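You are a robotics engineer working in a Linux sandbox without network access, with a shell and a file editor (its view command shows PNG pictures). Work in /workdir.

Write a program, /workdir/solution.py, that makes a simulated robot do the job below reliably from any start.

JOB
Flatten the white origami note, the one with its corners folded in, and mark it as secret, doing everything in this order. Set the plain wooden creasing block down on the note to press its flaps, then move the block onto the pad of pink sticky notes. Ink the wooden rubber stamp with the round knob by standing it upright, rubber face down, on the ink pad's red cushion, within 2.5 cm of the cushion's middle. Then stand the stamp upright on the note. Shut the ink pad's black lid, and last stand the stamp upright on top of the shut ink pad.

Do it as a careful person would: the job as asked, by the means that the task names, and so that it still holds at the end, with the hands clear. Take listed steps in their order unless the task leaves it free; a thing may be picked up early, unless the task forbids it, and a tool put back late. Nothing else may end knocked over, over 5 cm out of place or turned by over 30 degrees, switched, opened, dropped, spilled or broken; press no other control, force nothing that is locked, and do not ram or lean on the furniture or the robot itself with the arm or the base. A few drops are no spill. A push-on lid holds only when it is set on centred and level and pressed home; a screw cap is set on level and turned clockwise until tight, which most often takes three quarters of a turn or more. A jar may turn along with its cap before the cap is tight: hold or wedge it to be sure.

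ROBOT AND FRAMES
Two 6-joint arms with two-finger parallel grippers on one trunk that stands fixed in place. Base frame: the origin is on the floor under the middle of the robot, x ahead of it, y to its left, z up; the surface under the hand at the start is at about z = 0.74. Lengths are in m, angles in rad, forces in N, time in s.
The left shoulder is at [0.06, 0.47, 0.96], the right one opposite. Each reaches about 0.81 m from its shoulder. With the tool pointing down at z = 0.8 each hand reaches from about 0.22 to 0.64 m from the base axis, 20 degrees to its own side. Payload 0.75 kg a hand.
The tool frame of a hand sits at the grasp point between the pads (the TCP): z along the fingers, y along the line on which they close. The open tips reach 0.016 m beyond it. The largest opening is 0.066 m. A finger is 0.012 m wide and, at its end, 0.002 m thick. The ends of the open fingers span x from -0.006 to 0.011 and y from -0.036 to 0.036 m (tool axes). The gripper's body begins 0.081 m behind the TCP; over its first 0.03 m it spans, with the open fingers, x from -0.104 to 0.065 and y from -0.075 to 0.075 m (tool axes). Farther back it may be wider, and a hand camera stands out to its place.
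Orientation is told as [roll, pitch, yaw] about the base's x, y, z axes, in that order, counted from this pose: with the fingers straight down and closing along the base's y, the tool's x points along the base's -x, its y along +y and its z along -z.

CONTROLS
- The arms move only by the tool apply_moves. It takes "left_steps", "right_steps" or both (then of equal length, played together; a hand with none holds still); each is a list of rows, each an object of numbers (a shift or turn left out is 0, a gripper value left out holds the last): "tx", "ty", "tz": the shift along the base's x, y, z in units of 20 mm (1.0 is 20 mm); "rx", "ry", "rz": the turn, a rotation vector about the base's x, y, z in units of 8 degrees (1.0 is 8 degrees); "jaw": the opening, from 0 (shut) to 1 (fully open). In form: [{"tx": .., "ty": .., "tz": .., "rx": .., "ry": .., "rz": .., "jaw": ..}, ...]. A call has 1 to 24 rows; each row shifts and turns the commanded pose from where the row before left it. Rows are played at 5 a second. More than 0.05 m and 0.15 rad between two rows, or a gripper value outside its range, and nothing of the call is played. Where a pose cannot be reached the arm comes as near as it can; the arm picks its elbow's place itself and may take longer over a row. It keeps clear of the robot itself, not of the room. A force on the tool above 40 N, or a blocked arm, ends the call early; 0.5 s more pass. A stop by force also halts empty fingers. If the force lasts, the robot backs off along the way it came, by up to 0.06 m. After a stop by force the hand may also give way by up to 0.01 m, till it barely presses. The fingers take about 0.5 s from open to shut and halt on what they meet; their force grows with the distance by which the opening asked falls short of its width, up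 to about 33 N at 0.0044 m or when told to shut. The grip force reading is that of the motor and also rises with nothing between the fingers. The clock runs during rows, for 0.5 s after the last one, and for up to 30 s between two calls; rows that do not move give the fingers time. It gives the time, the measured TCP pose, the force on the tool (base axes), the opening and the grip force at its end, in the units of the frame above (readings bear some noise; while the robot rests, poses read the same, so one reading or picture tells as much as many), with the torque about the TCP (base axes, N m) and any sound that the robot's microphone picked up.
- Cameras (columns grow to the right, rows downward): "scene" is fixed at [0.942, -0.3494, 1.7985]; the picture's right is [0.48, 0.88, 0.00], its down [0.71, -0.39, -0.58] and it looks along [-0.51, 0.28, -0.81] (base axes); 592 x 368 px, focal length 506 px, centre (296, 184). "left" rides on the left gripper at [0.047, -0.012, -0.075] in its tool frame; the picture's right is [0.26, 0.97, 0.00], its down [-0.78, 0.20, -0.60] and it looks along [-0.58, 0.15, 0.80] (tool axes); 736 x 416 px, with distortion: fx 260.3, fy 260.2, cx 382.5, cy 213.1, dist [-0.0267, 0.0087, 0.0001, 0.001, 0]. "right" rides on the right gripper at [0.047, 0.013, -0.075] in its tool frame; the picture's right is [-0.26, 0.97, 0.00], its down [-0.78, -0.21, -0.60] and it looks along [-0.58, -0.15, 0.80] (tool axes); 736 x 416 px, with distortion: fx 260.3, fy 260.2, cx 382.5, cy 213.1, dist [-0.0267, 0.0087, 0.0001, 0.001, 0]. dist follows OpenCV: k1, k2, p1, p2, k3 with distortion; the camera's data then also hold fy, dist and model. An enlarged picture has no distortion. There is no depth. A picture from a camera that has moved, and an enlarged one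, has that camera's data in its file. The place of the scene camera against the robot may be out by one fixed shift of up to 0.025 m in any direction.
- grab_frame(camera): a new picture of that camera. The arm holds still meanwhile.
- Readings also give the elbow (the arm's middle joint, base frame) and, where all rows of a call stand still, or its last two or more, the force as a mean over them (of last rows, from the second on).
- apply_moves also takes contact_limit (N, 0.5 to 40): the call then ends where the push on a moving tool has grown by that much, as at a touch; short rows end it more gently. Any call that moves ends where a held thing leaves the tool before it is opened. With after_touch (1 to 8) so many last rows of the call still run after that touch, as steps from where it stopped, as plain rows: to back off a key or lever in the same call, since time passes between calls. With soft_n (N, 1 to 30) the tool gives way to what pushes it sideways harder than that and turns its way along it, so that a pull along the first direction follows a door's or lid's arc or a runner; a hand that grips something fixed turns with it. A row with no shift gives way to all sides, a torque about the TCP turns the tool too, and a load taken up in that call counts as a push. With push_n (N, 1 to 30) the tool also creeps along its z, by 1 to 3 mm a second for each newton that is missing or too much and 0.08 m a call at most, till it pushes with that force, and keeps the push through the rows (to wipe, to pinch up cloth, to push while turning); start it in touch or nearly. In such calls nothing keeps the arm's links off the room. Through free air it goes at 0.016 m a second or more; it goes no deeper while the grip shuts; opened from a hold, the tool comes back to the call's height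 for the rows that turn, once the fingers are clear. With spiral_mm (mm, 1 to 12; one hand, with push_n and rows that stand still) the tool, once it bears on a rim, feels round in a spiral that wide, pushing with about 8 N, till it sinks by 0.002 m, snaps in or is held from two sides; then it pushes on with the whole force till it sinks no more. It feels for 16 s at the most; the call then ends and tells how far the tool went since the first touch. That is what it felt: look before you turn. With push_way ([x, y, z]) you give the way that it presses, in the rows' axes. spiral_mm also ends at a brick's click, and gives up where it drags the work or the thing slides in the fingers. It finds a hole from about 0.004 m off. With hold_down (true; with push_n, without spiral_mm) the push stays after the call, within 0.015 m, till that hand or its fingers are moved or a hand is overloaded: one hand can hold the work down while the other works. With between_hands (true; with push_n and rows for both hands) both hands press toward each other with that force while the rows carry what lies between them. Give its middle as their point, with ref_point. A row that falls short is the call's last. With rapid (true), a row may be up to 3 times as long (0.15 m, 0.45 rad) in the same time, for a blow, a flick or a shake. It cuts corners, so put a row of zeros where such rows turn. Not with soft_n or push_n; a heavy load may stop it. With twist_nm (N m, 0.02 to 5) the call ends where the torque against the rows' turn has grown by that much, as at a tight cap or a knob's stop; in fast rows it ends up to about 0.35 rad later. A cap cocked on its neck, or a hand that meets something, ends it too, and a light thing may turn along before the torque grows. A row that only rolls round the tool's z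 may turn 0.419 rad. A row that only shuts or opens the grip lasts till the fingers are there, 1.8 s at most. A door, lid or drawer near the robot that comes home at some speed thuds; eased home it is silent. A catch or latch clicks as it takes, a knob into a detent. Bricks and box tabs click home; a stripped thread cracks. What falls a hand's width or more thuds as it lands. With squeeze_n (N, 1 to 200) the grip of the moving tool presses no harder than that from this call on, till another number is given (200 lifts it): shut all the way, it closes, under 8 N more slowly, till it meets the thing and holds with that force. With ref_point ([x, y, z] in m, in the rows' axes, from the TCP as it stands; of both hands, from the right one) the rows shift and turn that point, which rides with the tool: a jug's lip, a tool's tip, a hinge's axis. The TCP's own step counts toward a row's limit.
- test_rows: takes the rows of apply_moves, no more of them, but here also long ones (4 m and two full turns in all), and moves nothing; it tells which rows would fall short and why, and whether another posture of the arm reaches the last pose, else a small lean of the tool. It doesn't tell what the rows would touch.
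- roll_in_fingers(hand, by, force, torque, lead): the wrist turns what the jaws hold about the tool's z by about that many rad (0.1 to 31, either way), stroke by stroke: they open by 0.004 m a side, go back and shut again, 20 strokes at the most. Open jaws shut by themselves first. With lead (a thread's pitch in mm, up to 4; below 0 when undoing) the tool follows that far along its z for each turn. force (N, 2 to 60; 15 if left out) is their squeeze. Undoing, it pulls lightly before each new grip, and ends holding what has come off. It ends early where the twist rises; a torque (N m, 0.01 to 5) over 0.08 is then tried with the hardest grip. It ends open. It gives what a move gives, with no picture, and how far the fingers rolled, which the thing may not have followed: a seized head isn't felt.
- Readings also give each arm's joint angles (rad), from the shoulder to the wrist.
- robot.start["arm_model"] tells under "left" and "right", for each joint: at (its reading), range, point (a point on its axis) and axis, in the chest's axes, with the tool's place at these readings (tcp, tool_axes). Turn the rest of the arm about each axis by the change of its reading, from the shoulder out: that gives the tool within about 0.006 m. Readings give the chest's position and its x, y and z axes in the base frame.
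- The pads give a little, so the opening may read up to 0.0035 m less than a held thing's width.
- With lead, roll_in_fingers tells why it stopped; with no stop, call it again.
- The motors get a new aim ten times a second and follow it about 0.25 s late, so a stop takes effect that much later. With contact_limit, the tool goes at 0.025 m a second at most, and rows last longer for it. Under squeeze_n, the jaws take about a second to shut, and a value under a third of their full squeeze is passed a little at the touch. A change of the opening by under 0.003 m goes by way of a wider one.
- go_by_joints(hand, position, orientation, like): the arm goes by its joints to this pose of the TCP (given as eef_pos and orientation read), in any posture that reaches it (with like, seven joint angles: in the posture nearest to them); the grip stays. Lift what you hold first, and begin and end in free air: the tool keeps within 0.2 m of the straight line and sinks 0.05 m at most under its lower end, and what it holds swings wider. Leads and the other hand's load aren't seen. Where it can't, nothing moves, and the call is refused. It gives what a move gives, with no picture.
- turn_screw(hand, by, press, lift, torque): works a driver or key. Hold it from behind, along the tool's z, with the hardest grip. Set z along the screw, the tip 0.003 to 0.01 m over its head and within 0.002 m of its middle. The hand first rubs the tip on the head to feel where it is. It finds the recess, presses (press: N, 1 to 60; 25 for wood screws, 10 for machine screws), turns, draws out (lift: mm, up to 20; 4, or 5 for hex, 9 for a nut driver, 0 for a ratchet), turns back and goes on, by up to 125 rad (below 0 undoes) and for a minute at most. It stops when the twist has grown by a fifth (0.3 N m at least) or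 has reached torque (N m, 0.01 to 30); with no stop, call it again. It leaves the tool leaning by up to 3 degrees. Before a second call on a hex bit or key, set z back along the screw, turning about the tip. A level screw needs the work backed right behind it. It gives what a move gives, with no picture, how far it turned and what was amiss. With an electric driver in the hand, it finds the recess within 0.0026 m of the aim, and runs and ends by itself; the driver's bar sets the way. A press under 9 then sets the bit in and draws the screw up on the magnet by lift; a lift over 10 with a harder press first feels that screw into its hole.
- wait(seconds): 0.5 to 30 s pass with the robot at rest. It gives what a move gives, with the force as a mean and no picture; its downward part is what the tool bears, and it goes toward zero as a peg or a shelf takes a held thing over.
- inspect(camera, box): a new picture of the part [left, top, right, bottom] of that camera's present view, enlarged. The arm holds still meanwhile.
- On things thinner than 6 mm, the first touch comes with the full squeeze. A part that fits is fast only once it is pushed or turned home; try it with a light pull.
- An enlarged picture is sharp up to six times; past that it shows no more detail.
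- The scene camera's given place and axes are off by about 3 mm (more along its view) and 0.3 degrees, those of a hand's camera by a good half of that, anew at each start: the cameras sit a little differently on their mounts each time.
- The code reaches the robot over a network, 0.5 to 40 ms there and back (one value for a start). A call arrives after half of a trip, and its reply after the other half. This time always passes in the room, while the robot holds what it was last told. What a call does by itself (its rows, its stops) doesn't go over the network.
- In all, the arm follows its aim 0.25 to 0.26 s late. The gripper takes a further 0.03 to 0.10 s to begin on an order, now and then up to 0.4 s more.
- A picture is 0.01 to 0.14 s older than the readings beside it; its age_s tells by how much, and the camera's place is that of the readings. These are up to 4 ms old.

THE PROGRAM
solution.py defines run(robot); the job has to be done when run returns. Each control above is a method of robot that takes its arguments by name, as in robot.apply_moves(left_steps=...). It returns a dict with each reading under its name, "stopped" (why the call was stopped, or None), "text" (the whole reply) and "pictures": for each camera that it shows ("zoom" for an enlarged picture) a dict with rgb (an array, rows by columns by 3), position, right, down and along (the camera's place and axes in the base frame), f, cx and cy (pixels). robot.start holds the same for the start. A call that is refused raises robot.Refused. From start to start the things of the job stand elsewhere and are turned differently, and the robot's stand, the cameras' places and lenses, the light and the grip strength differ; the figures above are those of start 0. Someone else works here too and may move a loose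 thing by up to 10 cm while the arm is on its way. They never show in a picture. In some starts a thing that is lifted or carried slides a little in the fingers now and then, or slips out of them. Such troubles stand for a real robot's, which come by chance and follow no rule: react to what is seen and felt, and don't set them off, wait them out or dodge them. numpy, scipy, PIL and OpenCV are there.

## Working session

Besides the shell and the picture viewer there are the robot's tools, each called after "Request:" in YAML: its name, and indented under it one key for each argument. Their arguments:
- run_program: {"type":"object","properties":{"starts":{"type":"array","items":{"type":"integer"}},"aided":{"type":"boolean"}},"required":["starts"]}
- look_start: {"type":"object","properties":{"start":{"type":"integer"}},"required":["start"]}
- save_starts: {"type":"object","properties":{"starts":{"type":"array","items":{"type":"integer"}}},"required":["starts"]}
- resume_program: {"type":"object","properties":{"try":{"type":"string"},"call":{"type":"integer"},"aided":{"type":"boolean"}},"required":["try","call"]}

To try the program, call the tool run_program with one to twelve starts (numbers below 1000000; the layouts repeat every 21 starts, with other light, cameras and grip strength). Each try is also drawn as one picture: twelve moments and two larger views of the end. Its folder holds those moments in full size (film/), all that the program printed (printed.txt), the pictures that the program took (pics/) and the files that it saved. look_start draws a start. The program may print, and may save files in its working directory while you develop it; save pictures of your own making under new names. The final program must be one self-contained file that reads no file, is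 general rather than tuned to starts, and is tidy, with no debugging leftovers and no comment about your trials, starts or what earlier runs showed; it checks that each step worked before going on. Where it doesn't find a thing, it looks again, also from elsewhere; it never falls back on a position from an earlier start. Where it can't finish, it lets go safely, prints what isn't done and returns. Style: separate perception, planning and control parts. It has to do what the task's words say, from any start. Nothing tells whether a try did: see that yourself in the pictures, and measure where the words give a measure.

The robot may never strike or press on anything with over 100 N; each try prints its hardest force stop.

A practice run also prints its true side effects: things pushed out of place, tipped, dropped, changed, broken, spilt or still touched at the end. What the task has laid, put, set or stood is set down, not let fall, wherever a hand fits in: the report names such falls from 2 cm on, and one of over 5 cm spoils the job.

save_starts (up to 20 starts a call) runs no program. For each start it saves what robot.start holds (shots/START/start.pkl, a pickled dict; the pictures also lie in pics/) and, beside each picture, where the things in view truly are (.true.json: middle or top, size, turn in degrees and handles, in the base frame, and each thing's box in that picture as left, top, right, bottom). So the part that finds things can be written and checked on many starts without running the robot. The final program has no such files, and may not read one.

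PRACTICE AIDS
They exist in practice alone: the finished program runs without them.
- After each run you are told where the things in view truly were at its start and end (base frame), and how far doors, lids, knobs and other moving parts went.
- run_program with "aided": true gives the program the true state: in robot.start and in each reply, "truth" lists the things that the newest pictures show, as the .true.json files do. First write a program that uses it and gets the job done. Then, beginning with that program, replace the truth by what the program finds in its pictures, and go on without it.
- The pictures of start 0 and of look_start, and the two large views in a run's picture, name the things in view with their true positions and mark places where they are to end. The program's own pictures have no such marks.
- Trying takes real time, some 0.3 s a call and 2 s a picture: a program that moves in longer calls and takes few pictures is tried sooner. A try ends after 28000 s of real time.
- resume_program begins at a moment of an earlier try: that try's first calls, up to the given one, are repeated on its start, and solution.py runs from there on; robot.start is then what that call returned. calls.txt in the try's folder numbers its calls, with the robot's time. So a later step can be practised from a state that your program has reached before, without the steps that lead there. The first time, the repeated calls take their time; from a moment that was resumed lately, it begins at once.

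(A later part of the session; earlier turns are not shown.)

Request:
run_program:
  starts: [105,106,107,108,109,110,111,112,113,114]

```text
start 105: the program ran to its end; ended at 404 s after 380 calls; force stops 0; side effects: none; picture: runs/029_start105/film.png
truly, at the start (base frame, m): creasing block middle [0.469, -0.259, 0.752], turned 123.0 degrees; folded note middle [0.319, -0.135, 0.744], its own corners [[0.331, -0.103, 0.761], [0.314, -0.169, 0.76], [0.292, -0.272, 0.752], [0.362, -0.002, 0.751]], 58% lying open; sticky notes middle [0.4, 0.11, 0.745], turned 53.0 degrees; rubber stamp middle [0.525, -0.189, 0.777], turned -135.0 degrees; ink pad middle [0.53, 0.068, 0.746], turned -11.0 degrees; ink pad lid middle [0.54, 0.117, 0.784], turned to 100.1 degrees (shut 0.0, open 178.0); pencil middle [0.402, -0.417, 0.827], turned -134.0 degrees; colored pencil middle [0.396, -0.422, 0.826], turned -135.0 degrees; colored pencil middle [0.39, -0.428, 0.827], turned -136.0 degrees; pencil pot middle [0.383, -0.409, 0.788], turned -135.0 degrees; eraser middle [0.354, -0.443, 0.749], turned -79.0 degrees; tape spool middle [0.333, -0.491, 0.784], turned -65.0 degrees; tape roll middle [0.332, -0.487, 0.783], turned -65.0 degrees; tape dispenser middle [0.333, -0.49, 0.768], turned -65.0 degrees; pen cap middle [0.286, -0.486, 0.745], turned 157.0 degrees; black pen middle [0.263, -0.54, 0.745], turned 157.0 degrees
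truly, at the end (base frame, m): creasing block middle [0.403, 0.108, 0.762], turned -142.0 degrees; folded note middle [0.323, -0.127, 0.743], its own corners [[0.337, -0.096, 0.761], [0.318, -0.161, 0.758], [0.291, -0.264, 0.751], [0.372, 0.004, 0.751]], 58% lying open; sticky notes middle [0.4, 0.11, 0.745], turned 53.0 degrees; rubber stamp middle [0.53, 0.072, 0.794], turned -11.0 degrees; ink pad middle [0.532, 0.068, 0.746], turned -11.0 degrees; ink pad lid middle [0.532, 0.068, 0.755], turned to -0.0 degrees (shut 0.0, open 178.0); colored pencil middle [0.39, -0.428, 0.827], turned -136.0 degrees; colored pencil middle [0.396, -0.422, 0.826], turned -135.0 degrees; pencil middle [0.402, -0.417, 0.827], turned -134.0 degrees; pencil pot middle [0.383, -0.409, 0.788], turned -135.0 degrees; tape spool middle [0.333, -0.491, 0.784], turned -65.0 degrees; tape roll middle [0.332, -0.487, 0.783], turned -65.0 degrees; eraser middle [0.354, -0.443, 0.749], turned -79.0 degrees; tape dispenser middle [0.333, -0.49, 0.768], turned -65.0 degrees; pen cap middle [0.286, -0.486, 0.745], turned 157.0 degrees; black pen middle [0.263, -0.54, 0.745], turned 157.0 degrees
truly, parts that move: ink pad lid turns from 0 (shut) to 178 (open) degrees: 100.1 at the start, -0 to 100.1 on the way, -0 at the end; crayon case lid turns from 0 (shut) to 115 (open) degrees: -0 at the start, -0 to -0 on the way, -0 at the end; hole punch lever turns from 0 (shut) to 27 (open) degrees: -0 at the start, -0 to -0 on the way, -0 at the end
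Trying again, as the creasing block has moved.
Trying again, as a move was stopped in row 11 (right hand): the held thing left the tool.
Trying again, as the creasing block is not held properly.

start 106: the program ran to its end; ended at 257 s after 220 calls; force stops 0; side effects: none; picture: runs/029_start106/film.png
truly, at the start (base frame, m): creasing block middle [0.308, -0.312, 0.752], turned 49.0 degrees; folded note middle [0.283, -0.1, 0.744], its own corners [[0.296, -0.067, 0.761], [0.279, -0.134, 0.76], [0.257, -0.237, 0.752], [0.327, 0.033, 0.751]], 58% lying open; sticky notes middle [0.248, 0.105, 0.745], turned 120.0 degrees; rubber stamp middle [0.511, -0.199, 0.777], turned -135.0 degrees; ink pad middle [0.535, -0.032, 0.746], turned -60.0 degrees; ink pad lid middle [0.578, -0.007, 0.784], turned to 100.1 degrees (shut 0.0, open 178.0); pencil middle [0.367, -0.381, 0.827], turned -134.0 degrees; colored pencil middle [0.361, -0.387, 0.826], turned -135.0 degrees; colored pencil middle [0.355, -0.393, 0.827], turned -136.0 degrees; pencil pot middle [0.348, -0.374, 0.788], turned -135.0 degrees; eraser middle [0.319, -0.407, 0.749], turned -79.0 degrees; tape spool middle [0.298, -0.455, 0.784], turned -65.0 degrees; tape roll middle [0.296, -0.451, 0.783], turned -65.0 degrees; tape dispenser middle [0.297, -0.455, 0.768], turned -65.0 degrees; pen cap middle [0.251, -0.45, 0.745], turned 157.0 degrees; black pen middle [0.228, -0.504, 0.745], turned 157.0 degrees
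truly, at the end (base frame, m): creasing block middle [0.251, 0.099, 0.762], turned 58.0 degrees; folded note middle [0.292, -0.107, 0.744], its own corners [[0.303, -0.075, 0.761], [0.29, -0.142, 0.76], [0.273, -0.246, 0.751], [0.328, 0.028, 0.751]], 58% lying open; sticky notes middle [0.248, 0.105, 0.745], turned 120.0 degrees; rubber stamp middle [0.535, -0.03, 0.794], turned -59.0 degrees; ink pad middle [0.535, -0.032, 0.746], turned -59.0 degrees; ink pad lid middle [0.534, -0.032, 0.755], turned to -0.0 degrees (shut 0.0, open 178.0); colored pencil middle [0.355, -0.393, 0.827], turned -136.0 degrees; colored pencil middle [0.361, -0.387, 0.826], turned -135.0 degrees; pencil middle [0.367, -0.381, 0.827], turned -134.0 degrees; pencil pot middle [0.348, -0.374, 0.788], turned -135.0 degrees; tape spool middle [0.298, -0.455, 0.784], turned -65.0 degrees; tape roll middle [0.296, -0.451, 0.783], turned -65.0 degrees; tape dispenser middle [0.297, -0.455, 0.768], turned -65.0 degrees; eraser middle [0.319, -0.407, 0.749], turned -79.0 degrees; pen cap middle [0.251, -0.45, 0.745], turned 157.0 degrees; black pen middle [0.228, -0.504, 0.745], turned 157.0 degrees
truly, parts that move: ink pad lid turns from 0 (shut) to 178 (open) degrees: 100.1 at the start, -0 to 100.1 on the way, -0 at the end; crayon case lid turns from 0 (shut) to 115 (open) degrees: -0 at the start, -0 to -0 on the way, -0 at the end; hole punch lever turns from 0 (shut) to 27 (open) degrees: -0 at the start, -0 to -0 on the way, -0 at the end

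start 107: the program ran to its end; ended at 278 s after 244 calls; force stops 0; side effects: none; picture: runs/029_start107/film.png
truly, at the start (base frame, m): creasing block middle [0.508, -0.272, 0.752], turned 65.0 degrees; folded note middle [0.283, -0.1, 0.744], its own corners [[0.296, -0.067, 0.761], [0.279, -0.134, 0.76], [0.257, -0.237, 0.752], [0.327, 0.033, 0.751]], 58% lying open; sticky notes middle [0.28, 0.154, 0.745], turned 67.0 degrees; rubber stamp middle [0.446, -0.241, 0.777], turned -135.0 degrees; ink pad middle [0.532, -0.008, 0.746], turned -21.0 degrees; ink pad lid middle [0.55, 0.038, 0.784], turned to 100.1 degrees (shut 0.0, open 178.0); pencil middle [0.367, -0.381, 0.827], turned -134.0 degrees; colored pencil middle [0.361, -0.387, 0.826], turned -135.0 degrees; colored pencil middle [0.355, -0.393, 0.827], turned -136.0 degrees; pencil pot middle [0.348, -0.374, 0.788], turned -135.0 degrees; eraser middle [0.319, -0.407, 0.749], turned -79.0 degrees; tape spool middle [0.298, -0.455, 0.784], turned -65.0 degrees; tape roll middle [0.296, -0.451, 0.783], turned -65.0 degrees; tape dispenser middle [0.297, -0.455, 0.768], turned -65.0 degrees; black pen middle [0.228, -0.504, 0.745], turned 157.0 degrees
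truly, at the end (base frame, m): creasing block middle [0.285, 0.152, 0.762], turned 67.0 degrees; folded note middle [0.283, -0.098, 0.744], its own corners [[0.296, -0.066, 0.761], [0.279, -0.132, 0.76], [0.257, -0.236, 0.751], [0.326, 0.035, 0.751]], 58% lying open; sticky notes middle [0.28, 0.154, 0.745], turned 67.0 degrees; rubber stamp middle [0.54, -0.002, 0.794], turned -126.0 degrees; ink pad middle [0.533, -0.008, 0.746], turned -22.0 degrees; ink pad lid middle [0.532, -0.008, 0.755], turned to -0.0 degrees (shut 0.0, open 178.0); colored pencil middle [0.355, -0.393, 0.827], turned -136.0 degrees; colored pencil middle [0.361, -0.387, 0.826], turned -135.0 degrees; pencil middle [0.367, -0.381, 0.827], turned -134.0 degrees; pencil pot middle [0.348, -0.374, 0.788], turned -135.0 degrees; tape spool middle [0.298, -0.455, 0.784], turned -65.0 degrees; tape roll middle [0.296, -0.451, 0.783], turned -65.0 degrees; tape dispenser middle [0.297, -0.455, 0.768], turned -65.0 degrees; eraser middle [0.319, -0.407, 0.749], turned -79.0 degrees; pen cap middle [0.251, -0.45, 0.745], turned 157.0 degrees; black pen middle [0.228, -0.504, 0.745], turned 157.0 degrees
truly, parts that move: ink pad lid turns from 0 (shut) to 178 (open) degrees: 100.1 at the start, -0 to 100.1 on the way, -0 at the end; crayon case lid turns from 0 (shut) to 115 (open) degrees: -0 at the start, -0 to -0 on the way, -0 at the end; hole punch lever turns from 0 (shut) to 27 (open) degrees: -0 at the start, -0 to -0 on the way, -0 at the end; embosser lever turns from 0 (shut) to 18 (open) degrees: -0 at the start, -0 to -0 on the way, -0 at the end

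start 108: the program ran to its end; ended at 279 s after 264 calls; force stops 0; side effects: none; picture: runs/029_start108/film.png
truly, at the start (base frame, m): creasing block middle [0.426, -0.295, 0.752], turned -76.0 degrees; folded note middle [0.319, -0.135, 0.744], its own corners [[0.331, -0.103, 0.761], [0.314, -0.169, 0.76], [0.292, -0.272, 0.752], [0.362, -0.002, 0.751]], 58% lying open; sticky notes middle [0.518, 0.192, 0.745], turned 142.0 degrees; rubber stamp middle [0.626, -0.111, 0.777], turned -135.0 degrees; ink pad middle [0.486, 0.053, 0.746], turned 12.0 degrees; ink pad lid middle [0.475, 0.102, 0.784], turned to 100.1 degrees (shut 0.0, open 178.0); pencil middle [0.402, -0.417, 0.827], turned -134.0 degrees; colored pencil middle [0.396, -0.422, 0.826], turned -135.0 degrees; colored pencil middle [0.39, -0.428, 0.827], turned -136.0 degrees; pencil pot middle [0.383, -0.409, 0.788], turned -135.0 degrees; eraser middle [0.354, -0.443, 0.749], turned -79.0 degrees; tape spool middle [0.333, -0.491, 0.784], turned -65.0 degrees; tape roll middle [0.332, -0.487, 0.783], turned -65.0 degrees; tape dispenser middle [0.333, -0.49, 0.768], turned -65.0 degrees; pen cap middle [0.286, -0.486, 0.745], turned 157.0 degrees; letter sheet middle [0.668, 0.287, 0.74], its own corners [[0.637, 0.46, 0.74], [0.492, 0.3, 0.74], [0.7, 0.113, 0.74], [0.844, 0.273, 0.74]], 100% lying open
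truly, at the end (base frame, m): creasing block middle [0.522, 0.189, 0.762], turned -96.0 degrees; folded note middle [0.312, -0.14, 0.744], its own corners [[0.324, -0.107, 0.761], [0.309, -0.174, 0.76], [0.29, -0.278, 0.751], [0.351, -0.005, 0.751]], 58% lying open; sticky notes middle [0.518, 0.192, 0.745], turned 141.0 degrees; rubber stamp middle [0.489, 0.056, 0.794], turned 168.0 degrees; ink pad middle [0.487, 0.051, 0.746], turned 12.0 degrees; ink pad lid middle [0.487, 0.051, 0.755], turned to -0.0 degrees (shut 0.0, open 178.0); colored pencil middle [0.39, -0.428, 0.827], turned -136.0 degrees; colored pencil middle [0.396, -0.422, 0.826], turned -135.0 degrees; pencil middle [0.402, -0.417, 0.827], turned -134.0 degrees; pencil pot middle [0.383, -0.409, 0.788], turned -135.0 degrees; tape spool middle [0.333, -0.491, 0.784], turned -65.0 degrees; tape roll middle [0.332, -0.487, 0.783], turned -65.0 degrees; eraser middle [0.354, -0.443, 0.749], turned -79.0 degrees; tape dispenser middle [0.333, -0.49, 0.768], turned -65.0 degrees; pen cap middle [0.286, -0.486, 0.745], turned 157.0 degrees; black pen middle [0.263, -0.54, 0.745], turned 157.0 degrees
truly, parts that move: ink pad lid turns from 0 (shut) to 178 (open) degrees: 100.1 at the start, -0 to 100.3 on the way, -0 at the end; crayon case lid turns from 0 (shut) to 115 (open) degrees: -0 at the start, -0 to -0 on the way, -0 at the end; hole punch lever turns from 0 (shut) to 27 (open) degrees: -0 at the start, -0 to -0 on the way, -0 at the end; embosser lever turns from 0 (shut) to 18 (open) degrees: -0 at the start, -0 to -0 on the way, -0 at the end
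Trying again, as a move was stopped in row 10 (right hand): the held thing left the tool.

start 109: the program ran to its end; ended at 258 s after 233 calls; force stops 0; side effects: none; picture: runs/029_start109/film.png
truly, at the start (base frame, m): creasing block middle [0.495, -0.304, 0.752], turned 77.0 degrees; folded note middle [0.283, -0.1, 0.744], its own corners [[0.296, -0.067, 0.761], [0.279, -0.134, 0.76], [0.257, -0.237, 0.752], [0.327, 0.033, 0.751]], 58% lying open; sticky notes middle [0.25, 0.095, 0.745], turned 8.0 degrees; rubber stamp middle [0.478, -0.222, 0.777], turned -135.0 degrees; ink pad middle [0.432, 0.074, 0.746], turned -102.0 degrees; ink pad lid middle [0.481, 0.064, 0.784], turned to 100.1 degrees (shut 0.0, open 178.0); pencil middle [0.367, -0.381, 0.827], turned -134.0 degrees; colored pencil middle [0.361, -0.387, 0.826], turned -135.0 degrees; colored pencil middle [0.355, -0.393, 0.827], turned -136.0 degrees; pencil pot middle [0.348, -0.374, 0.788], turned -135.0 degrees; eraser middle [0.319, -0.407, 0.749], turned -79.0 degrees; tape spool middle [0.298, -0.455, 0.784], turned -65.0 degrees; tape roll middle [0.296, -0.451, 0.783], turned -65.0 degrees; tape dispenser middle [0.297, -0.455, 0.768], turned -65.0 degrees; letter sheet middle [0.633, 0.322, 0.74], its own corners [[0.601, 0.496, 0.74], [0.457, 0.335, 0.74], [0.664, 0.148, 0.74], [0.809, 0.309, 0.74]], 100% lying open; pen cap middle [0.251, -0.45, 0.745], turned 157.0 degrees
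truly, at the end (base frame, m): creasing block middle [0.25, 0.097, 0.762], turned -68.0 degrees; folded note middle [0.297, -0.094, 0.744], its own corners [[0.31, -0.062, 0.761], [0.293, -0.128, 0.76], [0.272, -0.232, 0.752], [0.34, 0.039, 0.751]], 58% lying open; sticky notes middle [0.25, 0.095, 0.745], turned 8.0 degrees; rubber stamp middle [0.432, 0.08, 0.794], turned 168.0 degrees; ink pad middle [0.432, 0.078, 0.746], turned -102.0 degrees; ink pad lid middle [0.432, 0.078, 0.755], turned to -0.0 degrees (shut 0.0, open 178.0); tape spool middle [0.298, -0.455, 0.784], turned -65.0 degrees; tape roll middle [0.296, -0.451, 0.783], turned -65.0 degrees; colored pencil middle [0.355, -0.393, 0.827], turned -136.0 degrees; colored pencil middle [0.361, -0.387, 0.826], turned -135.0 degrees; pencil middle [0.367, -0.381, 0.827], turned -134.0 degrees; tape dispenser middle [0.297, -0.455, 0.768], turned -65.0 degrees; used-up tape core middle [0.237, -0.619, 0.749], turned -135.0 degrees; black pen middle [0.228, -0.504, 0.745], turned 157.0 degrees; pencil pot middle [0.348, -0.374, 0.788], turned -135.0 degrees; pen cap middle [0.251, -0.45, 0.745], turned 157.0 degrees
truly, parts that move: ink pad lid turns from 0 (shut) to 178 (open) degrees: 100.1 at the start, -0 to 100.2 on the way, -0 at the end; crayon case lid turns from 0 (shut) to 115 (open) degrees: -0 at the start, -0 to -0 on the way, -0 at the end; hole punch lever turns from 0 (shut) to 27 (open) degrees: -0 at the start, -0 to -0 on the way, -0 at the end

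start 110: the program ran to its end; ended at 263 s after 228 calls; force stops 0; side effects: none; picture: runs/029_start110/film.png
truly, at the start (base frame, m): creasing block middle [0.516, -0.265, 0.752], turned -54.0 degrees; folded note middle [0.283, -0.17, 0.744], its own corners [[0.296, -0.138, 0.761], [0.279, -0.204, 0.76], [0.257, -0.308, 0.752], [0.327, -0.037, 0.751]], 58% lying open; sticky notes middle [0.325, 0.089, 0.745], turned -174.0 degrees; rubber stamp middle [0.502, -0.157, 0.777], turned -135.0 degrees; ink pad middle [0.471, -0.013, 0.746], turned -148.0 degrees; ink pad lid middle [0.498, -0.055, 0.784], turned to 100.1 degrees (shut 0.0, open 178.0); pencil middle [0.367, -0.452, 0.827], turned -134.0 degrees; colored pencil middle [0.361, -0.458, 0.826], turned -135.0 degrees; colored pencil middle [0.355, -0.463, 0.827], turned -136.0 degrees; pencil pot middle [0.348, -0.445, 0.788], turned -135.0 degrees; eraser middle [0.319, -0.478, 0.749], turned -79.0 degrees; tape spool middle [0.298, -0.526, 0.784], turned -65.0 degrees; tape roll middle [0.296, -0.522, 0.783], turned -65.0 degrees; tape dispenser middle [0.297, -0.525, 0.768], turned -65.0 degrees; pen cap middle [0.251, -0.521, 0.745], turned 157.0 degrees; letter sheet middle [0.633, 0.251, 0.74], its own corners [[0.601, 0.425, 0.74], [0.457, 0.264, 0.74], [0.664, 0.077, 0.74], [0.809, 0.238, 0.74]], 100% lying open
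truly, at the end (base frame, m): creasing block middle [0.325, 0.076, 0.762], turned 40.0 degrees; folded note middle [0.273, -0.166, 0.744], its own corners [[0.286, -0.134, 0.761], [0.269, -0.201, 0.76], [0.246, -0.304, 0.752], [0.318, -0.034, 0.751]], 58% lying open; sticky notes middle [0.326, 0.09, 0.745], turned -173.0 degrees; rubber stamp middle [0.475, -0.006, 0.794], turned 75.0 degrees; ink pad middle [0.474, -0.009, 0.746], turned -148.0 degrees; ink pad lid middle [0.473, -0.008, 0.755], turned to -0.0 degrees (shut 0.0, open 178.0); pencil middle [0.367, -0.452, 0.827], turned -134.0 degrees; colored pencil middle [0.355, -0.463, 0.827], turned -136.0 degrees; colored pencil middle [0.361, -0.458, 0.826], turned -135.0 degrees; pencil pot middle [0.348, -0.445, 0.788], turned -135.0 degrees; tape spool middle [0.298, -0.526, 0.784], turned -65.0 degrees; tape roll middle [0.296, -0.522, 0.783], turned -65.0 degrees; eraser middle [0.319, -0.478, 0.749], turned -79.0 degrees; tape dispenser middle [0.297, -0.525, 0.768], turned -65.0 degrees; pen cap middle [0.251, -0.521, 0.745], turned 157.0 degrees; black pen middle [0.228, -0.575, 0.745], turned 157.0 degrees
truly, parts that move: ink pad lid turns from 0 (shut) to 178 (open) degrees: 100.1 at the start, -0 to 100.2 on the way, -0 at the end; crayon case lid turns from 0 (shut) to 115 (open) degrees: -0 at the start, -0 to -0 on the way, -0 at the end; hole punch lever turns from 0 (shut) to 27 (open) degrees: -0 at the start, -0 to -0 on the way, -0 at the end
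Trying again, as the creasing block has moved.

start 111: the program ran to its end; ended at 281 s after 260 calls; force stops 0; side effects: none; picture: runs/029_start111/film.png
truly, at the start (base frame, m): creasing block middle [0.289, -0.309, 0.752], turned 62.0 degrees; folded note middle [0.283, -0.1, 0.744], its own corners [[0.296, -0.067, 0.761], [0.279, -0.134, 0.76], [0.257, -0.237, 0.752], [0.327, 0.033, 0.751]], 58% lying open; sticky notes middle [0.434, 0.215, 0.745], turned 34.0 degrees; rubber stamp middle [0.499, -0.085, 0.777], turned -135.0 degrees; ink pad middle [0.591, 0.054, 0.746], turned -62.0 degrees; ink pad lid middle [0.636, 0.077, 0.784], turned to 100.1 degrees (shut 0.0, open 178.0); pencil middle [0.367, -0.381, 0.827], turned -134.0 degrees; colored pencil middle [0.361, -0.387, 0.826], turned -135.0 degrees; colored pencil middle [0.355, -0.393, 0.827], turned -136.0 degrees; pencil pot middle [0.348, -0.374, 0.788], turned -135.0 degrees; eraser middle [0.319, -0.407, 0.749], turned -79.0 degrees; tape spool middle [0.298, -0.455, 0.784], turned -65.0 degrees; tape roll middle [0.296, -0.451, 0.783], turned -65.0 degrees; tape dispenser middle [0.297, -0.455, 0.768], turned -65.0 degrees; pen cap middle [0.251, -0.45, 0.745], turned 157.0 degrees; black pen middle [0.228, -0.504, 0.745], turned 157.0 degrees
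truly, at the end (base frame, m): creasing block middle [0.44, 0.215, 0.762], turned 61.0 degrees; folded note middle [0.291, -0.094, 0.744], its own corners [[0.304, -0.062, 0.761], [0.286, -0.128, 0.76], [0.263, -0.231, 0.752], [0.336, 0.039, 0.751]], 58% lying open; sticky notes middle [0.434, 0.215, 0.745], turned 34.0 degrees; rubber stamp middle [0.592, 0.05, 0.794], turned -137.0 degrees; ink pad middle [0.592, 0.05, 0.746], turned -62.0 degrees; ink pad lid middle [0.591, 0.05, 0.755], turned to -0.0 degrees (shut 0.0, open 178.0); colored pencil middle [0.355, -0.393, 0.827], turned -136.0 degrees; colored pencil middle [0.361, -0.387, 0.826], turned -135.0 degrees; pencil middle [0.367, -0.381, 0.827], turned -134.0 degrees; tape spool middle [0.298, -0.455, 0.784], turned -65.0 degrees; tape roll middle [0.296, -0.451, 0.783], turned -65.0 degrees; pencil pot middle [0.348, -0.374, 0.788], turned -135.0 degrees; tape dispenser middle [0.297, -0.455, 0.768], turned -65.0 degrees; eraser middle [0.319, -0.407, 0.749], turned -79.0 degrees; black pen middle [0.228, -0.504, 0.745], turned 157.0 degrees; letter sheet middle [0.633, 0.322, 0.74], its own corners [[0.601, 0.496, 0.74], [0.457, 0.335, 0.74], [0.664, 0.148, 0.74], [0.809, 0.309, 0.74]], 100% lying open
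truly, parts that move: ink pad lid turns from 0 (shut) to 178 (open) degrees: 100.1 at the start, -0 to 100.3 on the way, -0 at the end; crayon case lid turns from 0 (shut) to 115 (open) degrees: -0 at the start, -0 to -0 on the way, -0 at the end; hole punch lever turns from 0 (shut) to 27 (open) degrees: -0 at the start, -0 to -0 on the way, -0 at the end

start 112: the program ran to its end; ended at 311 s after 248 calls; force stops 0; side effects: none; picture: runs/029_start112/film.png
truly, at the start (base frame, m): creasing block middle [0.38, -0.315, 0.752], turned 137.0 degrees; folded note middle [0.283, -0.17, 0.744], its own corners [[0.296, -0.138, 0.761], [0.279, -0.205, 0.76], [0.257, -0.308, 0.752], [0.327, -0.037, 0.751]], 58% lying open; sticky notes middle [0.416, 0.134, 0.745], turned 121.0 degrees; rubber stamp middle [0.527, -0.1, 0.777], turned -135.0 degrees; ink pad middle [0.486, 0.016, 0.746], turned 44.0 degrees; ink pad lid middle [0.452, 0.052, 0.784], turned to 100.1 degrees (shut 0.0, open 178.0); pencil middle [0.366, -0.452, 0.827], turned -134.0 degrees; colored pencil middle [0.361, -0.458, 0.826], turned -135.0 degrees; colored pencil middle [0.355, -0.464, 0.827], turned -136.0 degrees; pencil pot middle [0.348, -0.445, 0.788], turned -135.0 degrees; eraser middle [0.319, -0.478, 0.749], turned -79.0 degrees; letter sheet middle [0.633, 0.251, 0.74], its own corners [[0.601, 0.425, 0.74], [0.457, 0.264, 0.74], [0.664, 0.077, 0.74], [0.809, 0.238, 0.74]], 100% lying open; tape spool middle [0.298, -0.526, 0.784], turned -65.0 degrees; tape roll middle [0.296, -0.522, 0.783], turned -65.0 degrees; tape dispenser middle [0.297, -0.525, 0.768], turned -65.0 degrees
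truly, at the end (base frame, m): creasing block middle [0.419, 0.132, 0.762], turned 60.0 degrees; folded note middle [0.29, -0.173, 0.743], its own corners [[0.304, -0.141, 0.761], [0.285, -0.207, 0.76], [0.259, -0.31, 0.751], [0.337, -0.041, 0.751]], 58% lying open; sticky notes middle [0.416, 0.134, 0.745], turned 121.0 degrees; rubber stamp middle [0.484, 0.015, 0.794], turned 42.0 degrees; ink pad middle [0.49, 0.015, 0.746], turned 44.0 degrees; ink pad lid middle [0.49, 0.015, 0.755], turned to -0.0 degrees (shut 0.0, open 178.0); pencil middle [0.366, -0.452, 0.827], turned -134.0 degrees; colored pencil middle [0.355, -0.464, 0.827], turned -136.0 degrees; colored pencil middle [0.361, -0.458, 0.826], turned -135.0 degrees; pencil pot middle [0.348, -0.445, 0.788], turned -135.0 degrees; tape spool middle [0.298, -0.526, 0.784], turned -65.0 degrees; tape roll middle [0.296, -0.522, 0.783], turned -65.0 degrees; eraser middle [0.319, -0.478, 0.749], turned -79.0 degrees; tape dispenser middle [0.297, -0.525, 0.768], turned -65.0 degrees; black pen middle [0.228, -0.575, 0.745], turned 157.0 degrees; used-up tape core middle [0.237, -0.689, 0.749], turned -135.0 degrees
truly, parts that move: ink pad lid turns from 0 (shut) to 178 (open) degrees: 100.1 at the start, -0 to 100.2 on the way, -0 at the end; crayon case lid turns from 0 (shut) to 115 (open) degrees: -0 at the start, -0 to -0 on the way, -0 at the end; hole punch lever turns from 0 (shut) to 27 (open) degrees: -0 at the start, -0 to -0 on the way, -0 at the end
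Trying again, as a move was stopped in row 12 (left hand): the held thing left the tool.
Trying again, as the creasing block has moved.

start 113: the program ran to its end; ended at 258 s after 254 calls; force stops 0; side effects: none; picture: runs/029_start113/film.png
truly, at the start (base frame, m): creasing block middle [0.604, -0.154, 0.752], turned -97.0 degrees; folded note middle [0.421, -0.12, 0.744], its own corners [[0.407, -0.088, 0.761], [0.442, -0.147, 0.76], [0.499, -0.236, 0.752], [0.357, 0.005, 0.751]], 58% lying open; sticky notes middle [0.277, -0.009, 0.745], turned -178.0 degrees; rubber stamp middle [0.572, 0.116, 0.777], turned -90.0 degrees; ink pad middle [0.496, 0.206, 0.746], turned 89.0 degrees; ink pad lid middle [0.446, 0.207, 0.784], turned to 100.1 degrees (shut 0.0, open 178.0); index card middle [0.39, -0.615, 0.74], its own corners [[0.348, -0.554, 0.74], [0.356, -0.681, 0.74], [0.432, -0.676, 0.74], [0.423, -0.549, 0.74]], 100% lying open; index card middle [0.385, -0.76, 0.74], its own corners [[0.35, -0.695, 0.74], [0.344, -0.821, 0.74], [0.419, -0.825, 0.74], [0.426, -0.699, 0.74]], 100% lying open; eraser middle [0.48, -0.79, 0.746], turned -20.0 degrees; letter sheet middle [0.37, 0.425, 0.74], its own corners [[0.225, 0.525, 0.74], [0.236, 0.31, 0.74], [0.515, 0.324, 0.74], [0.504, 0.54, 0.74]], 100% lying open; paste brush middle [0.57, -0.72, 0.745], turned -28.0 degrees; ruler middle [0.572, 0.445, 0.741], turned -89.0 degrees; sketch pad middle [0.445, -0.925, 0.746], turned -88.0 degrees; hole punch lever middle [0.698, 0.4, 0.795], turned to -0.0 degrees (shut 0.0, open 27.0); hole punch middle [0.687, 0.399, 0.762], turned -84.0 degrees; paste tub middle [0.72, -0.73, 0.755], turned -90.0 degrees
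truly, at the end (base frame, m): creasing block middle [0.272, -0.009, 0.762], turned -61.0 degrees; folded note middle [0.416, -0.121, 0.744], its own corners [[0.403, -0.089, 0.761], [0.437, -0.148, 0.76], [0.493, -0.238, 0.751], [0.354, 0.005, 0.751]], 58% lying open; sticky notes middle [0.277, -0.009, 0.745], turned -179.0 degrees; rubber stamp middle [0.496, 0.202, 0.794], turned 0.0 degrees; ink pad middle [0.498, 0.205, 0.746], turned 89.0 degrees; ink pad lid middle [0.498, 0.205, 0.755], turned to -0.0 degrees (shut 0.0, open 178.0); letter sheet middle [0.37, 0.425, 0.74], its own corners [[0.225, 0.525, 0.74], [0.236, 0.31, 0.74], [0.515, 0.324, 0.74], [0.504, 0.54, 0.74]], 100% lying open; index card middle [0.39, -0.615, 0.74], its own corners [[0.348, -0.554, 0.74], [0.356, -0.681, 0.74], [0.432, -0.676, 0.74], [0.423, -0.549, 0.74]], 100% lying open; ruler middle [0.572, 0.445, 0.741], turned -89.0 degrees; pen cap middle [0.646, -0.391, 0.745], turned -158.0 degrees; colored pencil middle [0.679, -0.277, 0.827], turned -91.0 degrees; tape spool middle [0.683, -0.361, 0.784], turned -20.0 degrees; tape roll middle [0.678, -0.36, 0.783], turned -20.0 degrees; colored pencil middle [0.679, -0.269, 0.826], turned -90.0 degrees; pencil middle [0.679, -0.261, 0.827], turned -89.0 degrees; pencil pot middle [0.66, -0.269, 0.788], turned -90.0 degrees
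truly, parts that move: ink pad lid turns from 0 (shut) to 178 (open) degrees: 100.1 at the start, -0 to 100.1 on the way, -0 at the end; hole punch lever turns from 0 (shut) to 27 (open) degrees: -0 at the start, -0 to -0 on the way, -0 at the end; embosser lever turns from 0 (shut) to 18 (open) degrees: -0 at the start, -0 to -0 on the way, -0 at the end; crayon case lid turns from 0 (shut) to 115 (open) degrees: -0 at the start, -0 to -0 on the way, -0 at the end

start 114: the program ran to its end; ended at 269 s after 233 calls; force stops 0; side effects: none; picture: runs/029_start114/film.png
truly, at the start (base frame, m): creasing block middle [0.475, -0.304, 0.752], turned -73.0 degrees; folded note middle [0.283, -0.1, 0.744], its own corners [[0.296, -0.067, 0.761], [0.279, -0.134, 0.76], [0.257, -0.237, 0.752], [0.327, 0.033, 0.751]], 58% lying open; sticky notes middle [0.319, 0.19, 0.745], turned 111.0 degrees; rubber stamp middle [0.501, -0.032, 0.777], turned -135.0 degrees; ink pad middle [0.474, 0.086, 0.746], turned -40.0 degrees; ink pad lid middle [0.506, 0.125, 0.784], turned to 100.1 degrees (shut 0.0, open 178.0); pencil middle [0.367, -0.381, 0.827], turned -134.0 degrees; colored pencil middle [0.361, -0.387, 0.826], turned -135.0 degrees; colored pencil middle [0.355, -0.393, 0.827], turned -136.0 degrees; pencil pot middle [0.348, -0.374, 0.788], turned -135.0 degrees; eraser middle [0.319, -0.407, 0.749], turned -79.0 degrees; tape spool middle [0.298, -0.455, 0.784], turned -65.0 degrees; tape roll middle [0.296, -0.451, 0.783], turned -65.0 degrees; tape dispenser middle [0.297, -0.455, 0.768], turned -65.0 degrees
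truly, at the end (base frame, m): creasing block middle [0.324, 0.185, 0.762], turned -115.0 degrees; folded note middle [0.285, -0.097, 0.744], its own corners [[0.298, -0.065, 0.761], [0.281, -0.131, 0.76], [0.257, -0.234, 0.752], [0.33, 0.036, 0.751]], 59% lying open; sticky notes middle [0.319, 0.19, 0.745], turned 111.0 degrees; rubber stamp middle [0.476, 0.088, 0.794], turned -26.0 degrees; ink pad middle [0.474, 0.086, 0.746], turned -40.0 degrees; ink pad lid middle [0.474, 0.085, 0.755], turned to -0.0 degrees (shut 0.0, open 178.0); used-up tape core middle [0.237, -0.619, 0.749], turned -135.0 degrees; tape roll middle [0.296, -0.451, 0.783], turned -65.0 degrees; black pen middle [0.228, -0.504, 0.745], turned 157.0 degrees; tape dispenser middle [0.297, -0.455, 0.768], turned -65.0 degrees; colored pencil middle [0.355, -0.393, 0.827], turned -136.0 degrees; colored pencil middle [0.361, -0.387, 0.826], turned -135.0 degrees; eraser middle [0.319, -0.407, 0.749], turned -79.0 degrees; paste tub middle [0.064, -0.742, 0.755], turned -135.0 degrees; pencil pot middle [0.348, -0.374, 0.788], turned -135.0 degrees; letter sheet middle [0.633, 0.322, 0.74], its own corners [[0.601, 0.496, 0.74], [0.457, 0.335, 0.74], [0.664, 0.148, 0.74], [0.809, 0.309, 0.74]], 100% lying open
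truly, parts that move: ink pad lid turns from 0 (shut) to 178 (open) degrees: 100.1 at the start, -0 to 100.2 on the way, -0 at the end; crayon case lid turns from 0 (shut) to 115 (open) degrees: -0 at the start, -0 to -0 on the way, -0 at the end; hole punch lever turns from 0 (shut) to 27 (open) degrees: -0 at the start, -0 to -0 on the way, -0 at the end
```

View /workdir/runs/029_start105/film.png

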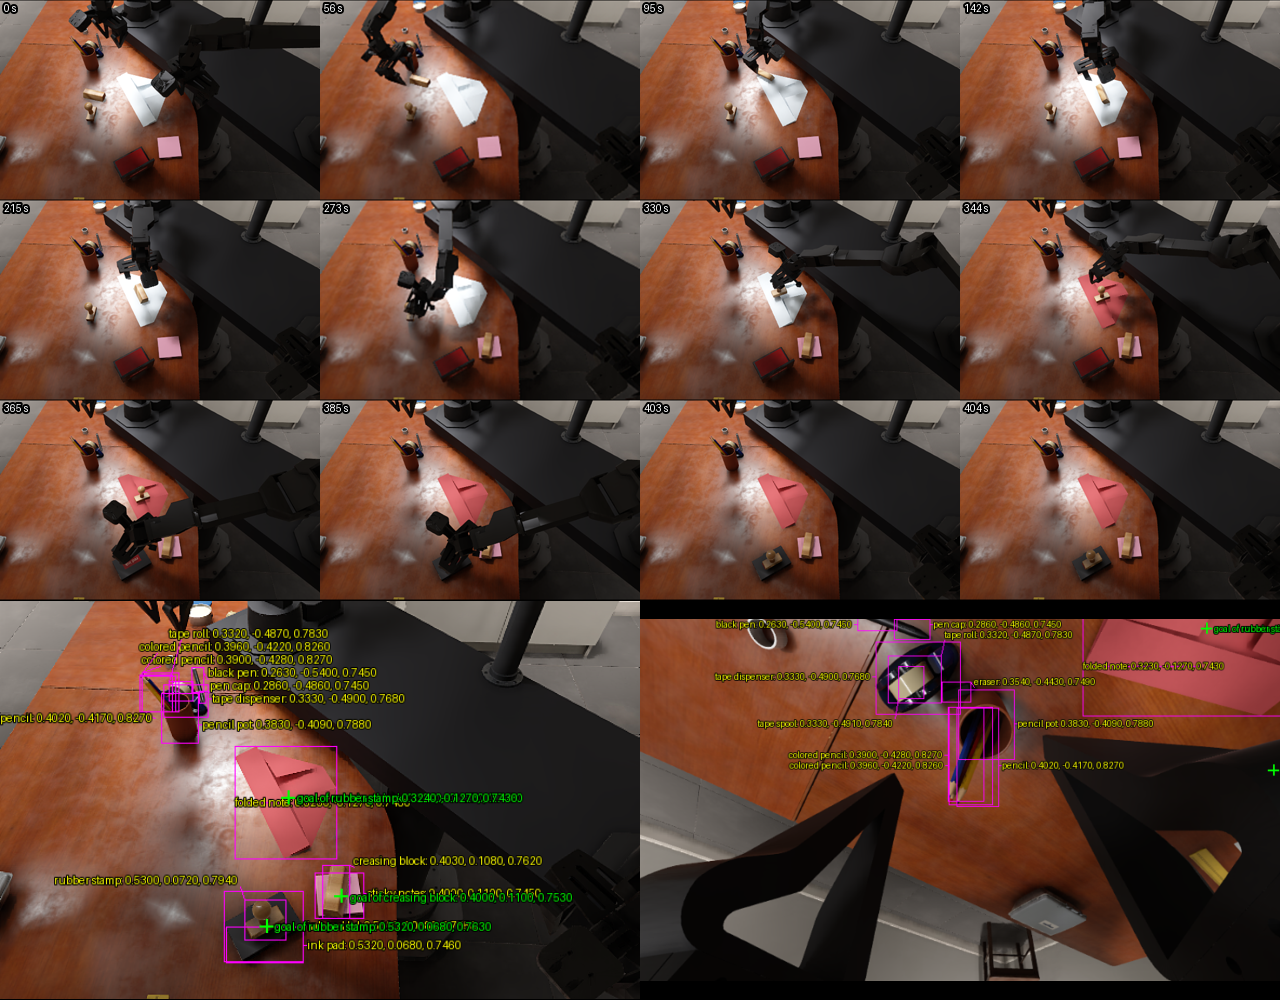

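```bash
cd /workdir/runs/029_start106; ls pics | grep png | tr '\n' ' '; grep -n -A4 wait calls.txt | head -24; head -3 calls.txt; cat pics/030*.json | head -40 | tr -d ' \n'; cat printed.txt
```

```text
000_left.png 000_right.png 000_scene.png 001_scene.png 004_scene.png 005_zoom.png 006_zoom.png 007_zoom.png 008_zoom.png 009_zoom.png 012_left.png 014_left.png 017_left.png 021_right.png 025_right.png 027_right.png 030_left.png 031_right.png 032_scene.png 033_zoom.png 034_scene.png 037_right.png 039_right.png 042_right.png 047_right.png 050_right.png 051_right.png 052_scene.png 059_right.png 060_right.png 061_scene.png 062_scene.png 066_left.png 069_left.png 072_left.png 078_left.png 081_left.png 082_left.png 083_scene.png 084_zoom.png 104_left.png 105_left.png 106_scene.png 110_right.png 112_right.png 115_right.png 120_right.png 122_right.png 123_right.png 137_right.png 138_right.png 139_scene.png 141_right.png 143_right.png 147_right.png 152_right.png 154_right.png 155_right.png 156_scene.png 160_right.png 161_right.png 162_scene.png 165_right.png 166_right.png 167_scene.png 174_right.png 175_right.png 176_scene.png 177_scene.png 178_scene.png 179_zoom.png 182_left.png 196_scene.png 197_zoom.png 198_left.png 199_scene.png 202_right.png 204_right.png 209_right.png 214_right.png 216_right.png 217_right.png 218_scene.png 219_zoom.png 233_right.png 234_right.png 235_scene.png 236_zoom.png 238_scene.png 239_zoom.png 240_scene.png 241_zoom.png 242_scene.png 243_zoom.png 244_scene.png 245_zoom.png 49:49 74.4 s wait
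50-50 74.5 s grab_frame
51-51 74.7 s grab_frame
52-52 74.7 s grab_frame
53-53 74.9 s grab_frame
--
87:87 120.8 s wait
88-88 120.8 s grab_frame
89-89 121.0 s grab_frame
90-90 121.1 s grab_frame
91-91 124.4 s apply_moves
--
116:116 155.8 s wait
117-117 155.9 s grab_frame
118-118 155.9 s grab_frame
119-119 156.0 s grab_frame
120-120 157.9 s apply_moves
--
152:152 189.4 s wait
153-153 189.4 s grab_frame
154-154 189.5 s grab_frame
155-155 189.5 s grab_frame
156-156 189.6 s grab_frame
--
1 0.1 s grab_frame
2 3.2 s apply_moves
3 5.0 s apply_moves
{"position":[0.298,0.4177,1.0763],"right":[-0.0856,0.9964,0.0004],"down":[0.7951,0.0681,0.6027],"along":[0.6005,0.0519,-0.798],"f":260.3,"cx":382.5,"cy":213.1,"fy":260.2,"dist":[-0.0267,0.0087,0.0001,0.001,0],"model":"radial","age_s":0.027}
```

```bash
cd /workdir/dev; cat > verify.py <<'E'
import sys,glob,cv2,numpy as np
rows=[]
runs=sorted(glob.glob(f'/workdir/runs/{sys.argv[1]}*'))
for r in runs:
    pics=[p for p in sorted(glob.glob(r+'/pics/*.png')) if '/000_' not in p];k=0;row=[]
    for l in open(r+'/calls.txt'):
        w=l.split()
        if w[-1] in('grab_frame','inspect'): k+=1
        if w[-1]=='wait':
            im=cv2.imread(pics[k])[:416,130:630];im=(255*(im/255.)**.75).astype(np.uint8)
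            im=cv2.resize(im[::-1,::-1],(240,200),interpolation=cv2.INTER_AREA)
            cv2.putText(im,f"{r.split('start')[1]} {w[1]}",(3,14),0,.45,(0,255,0),1);row.append(im)
    rows.append(row)
for j in range(0,len(rows),5):
    part=rows[j:j+5];n=max(map(len,part))
    cv2.imwrite(f'v/ver{j//5}.png',np.vstack([np.hstack(r+[np.zeros_like(r[0])]*(n-len(r))) for r in part]))
E
python3 verify.py 029
```

```text
(no output)
```

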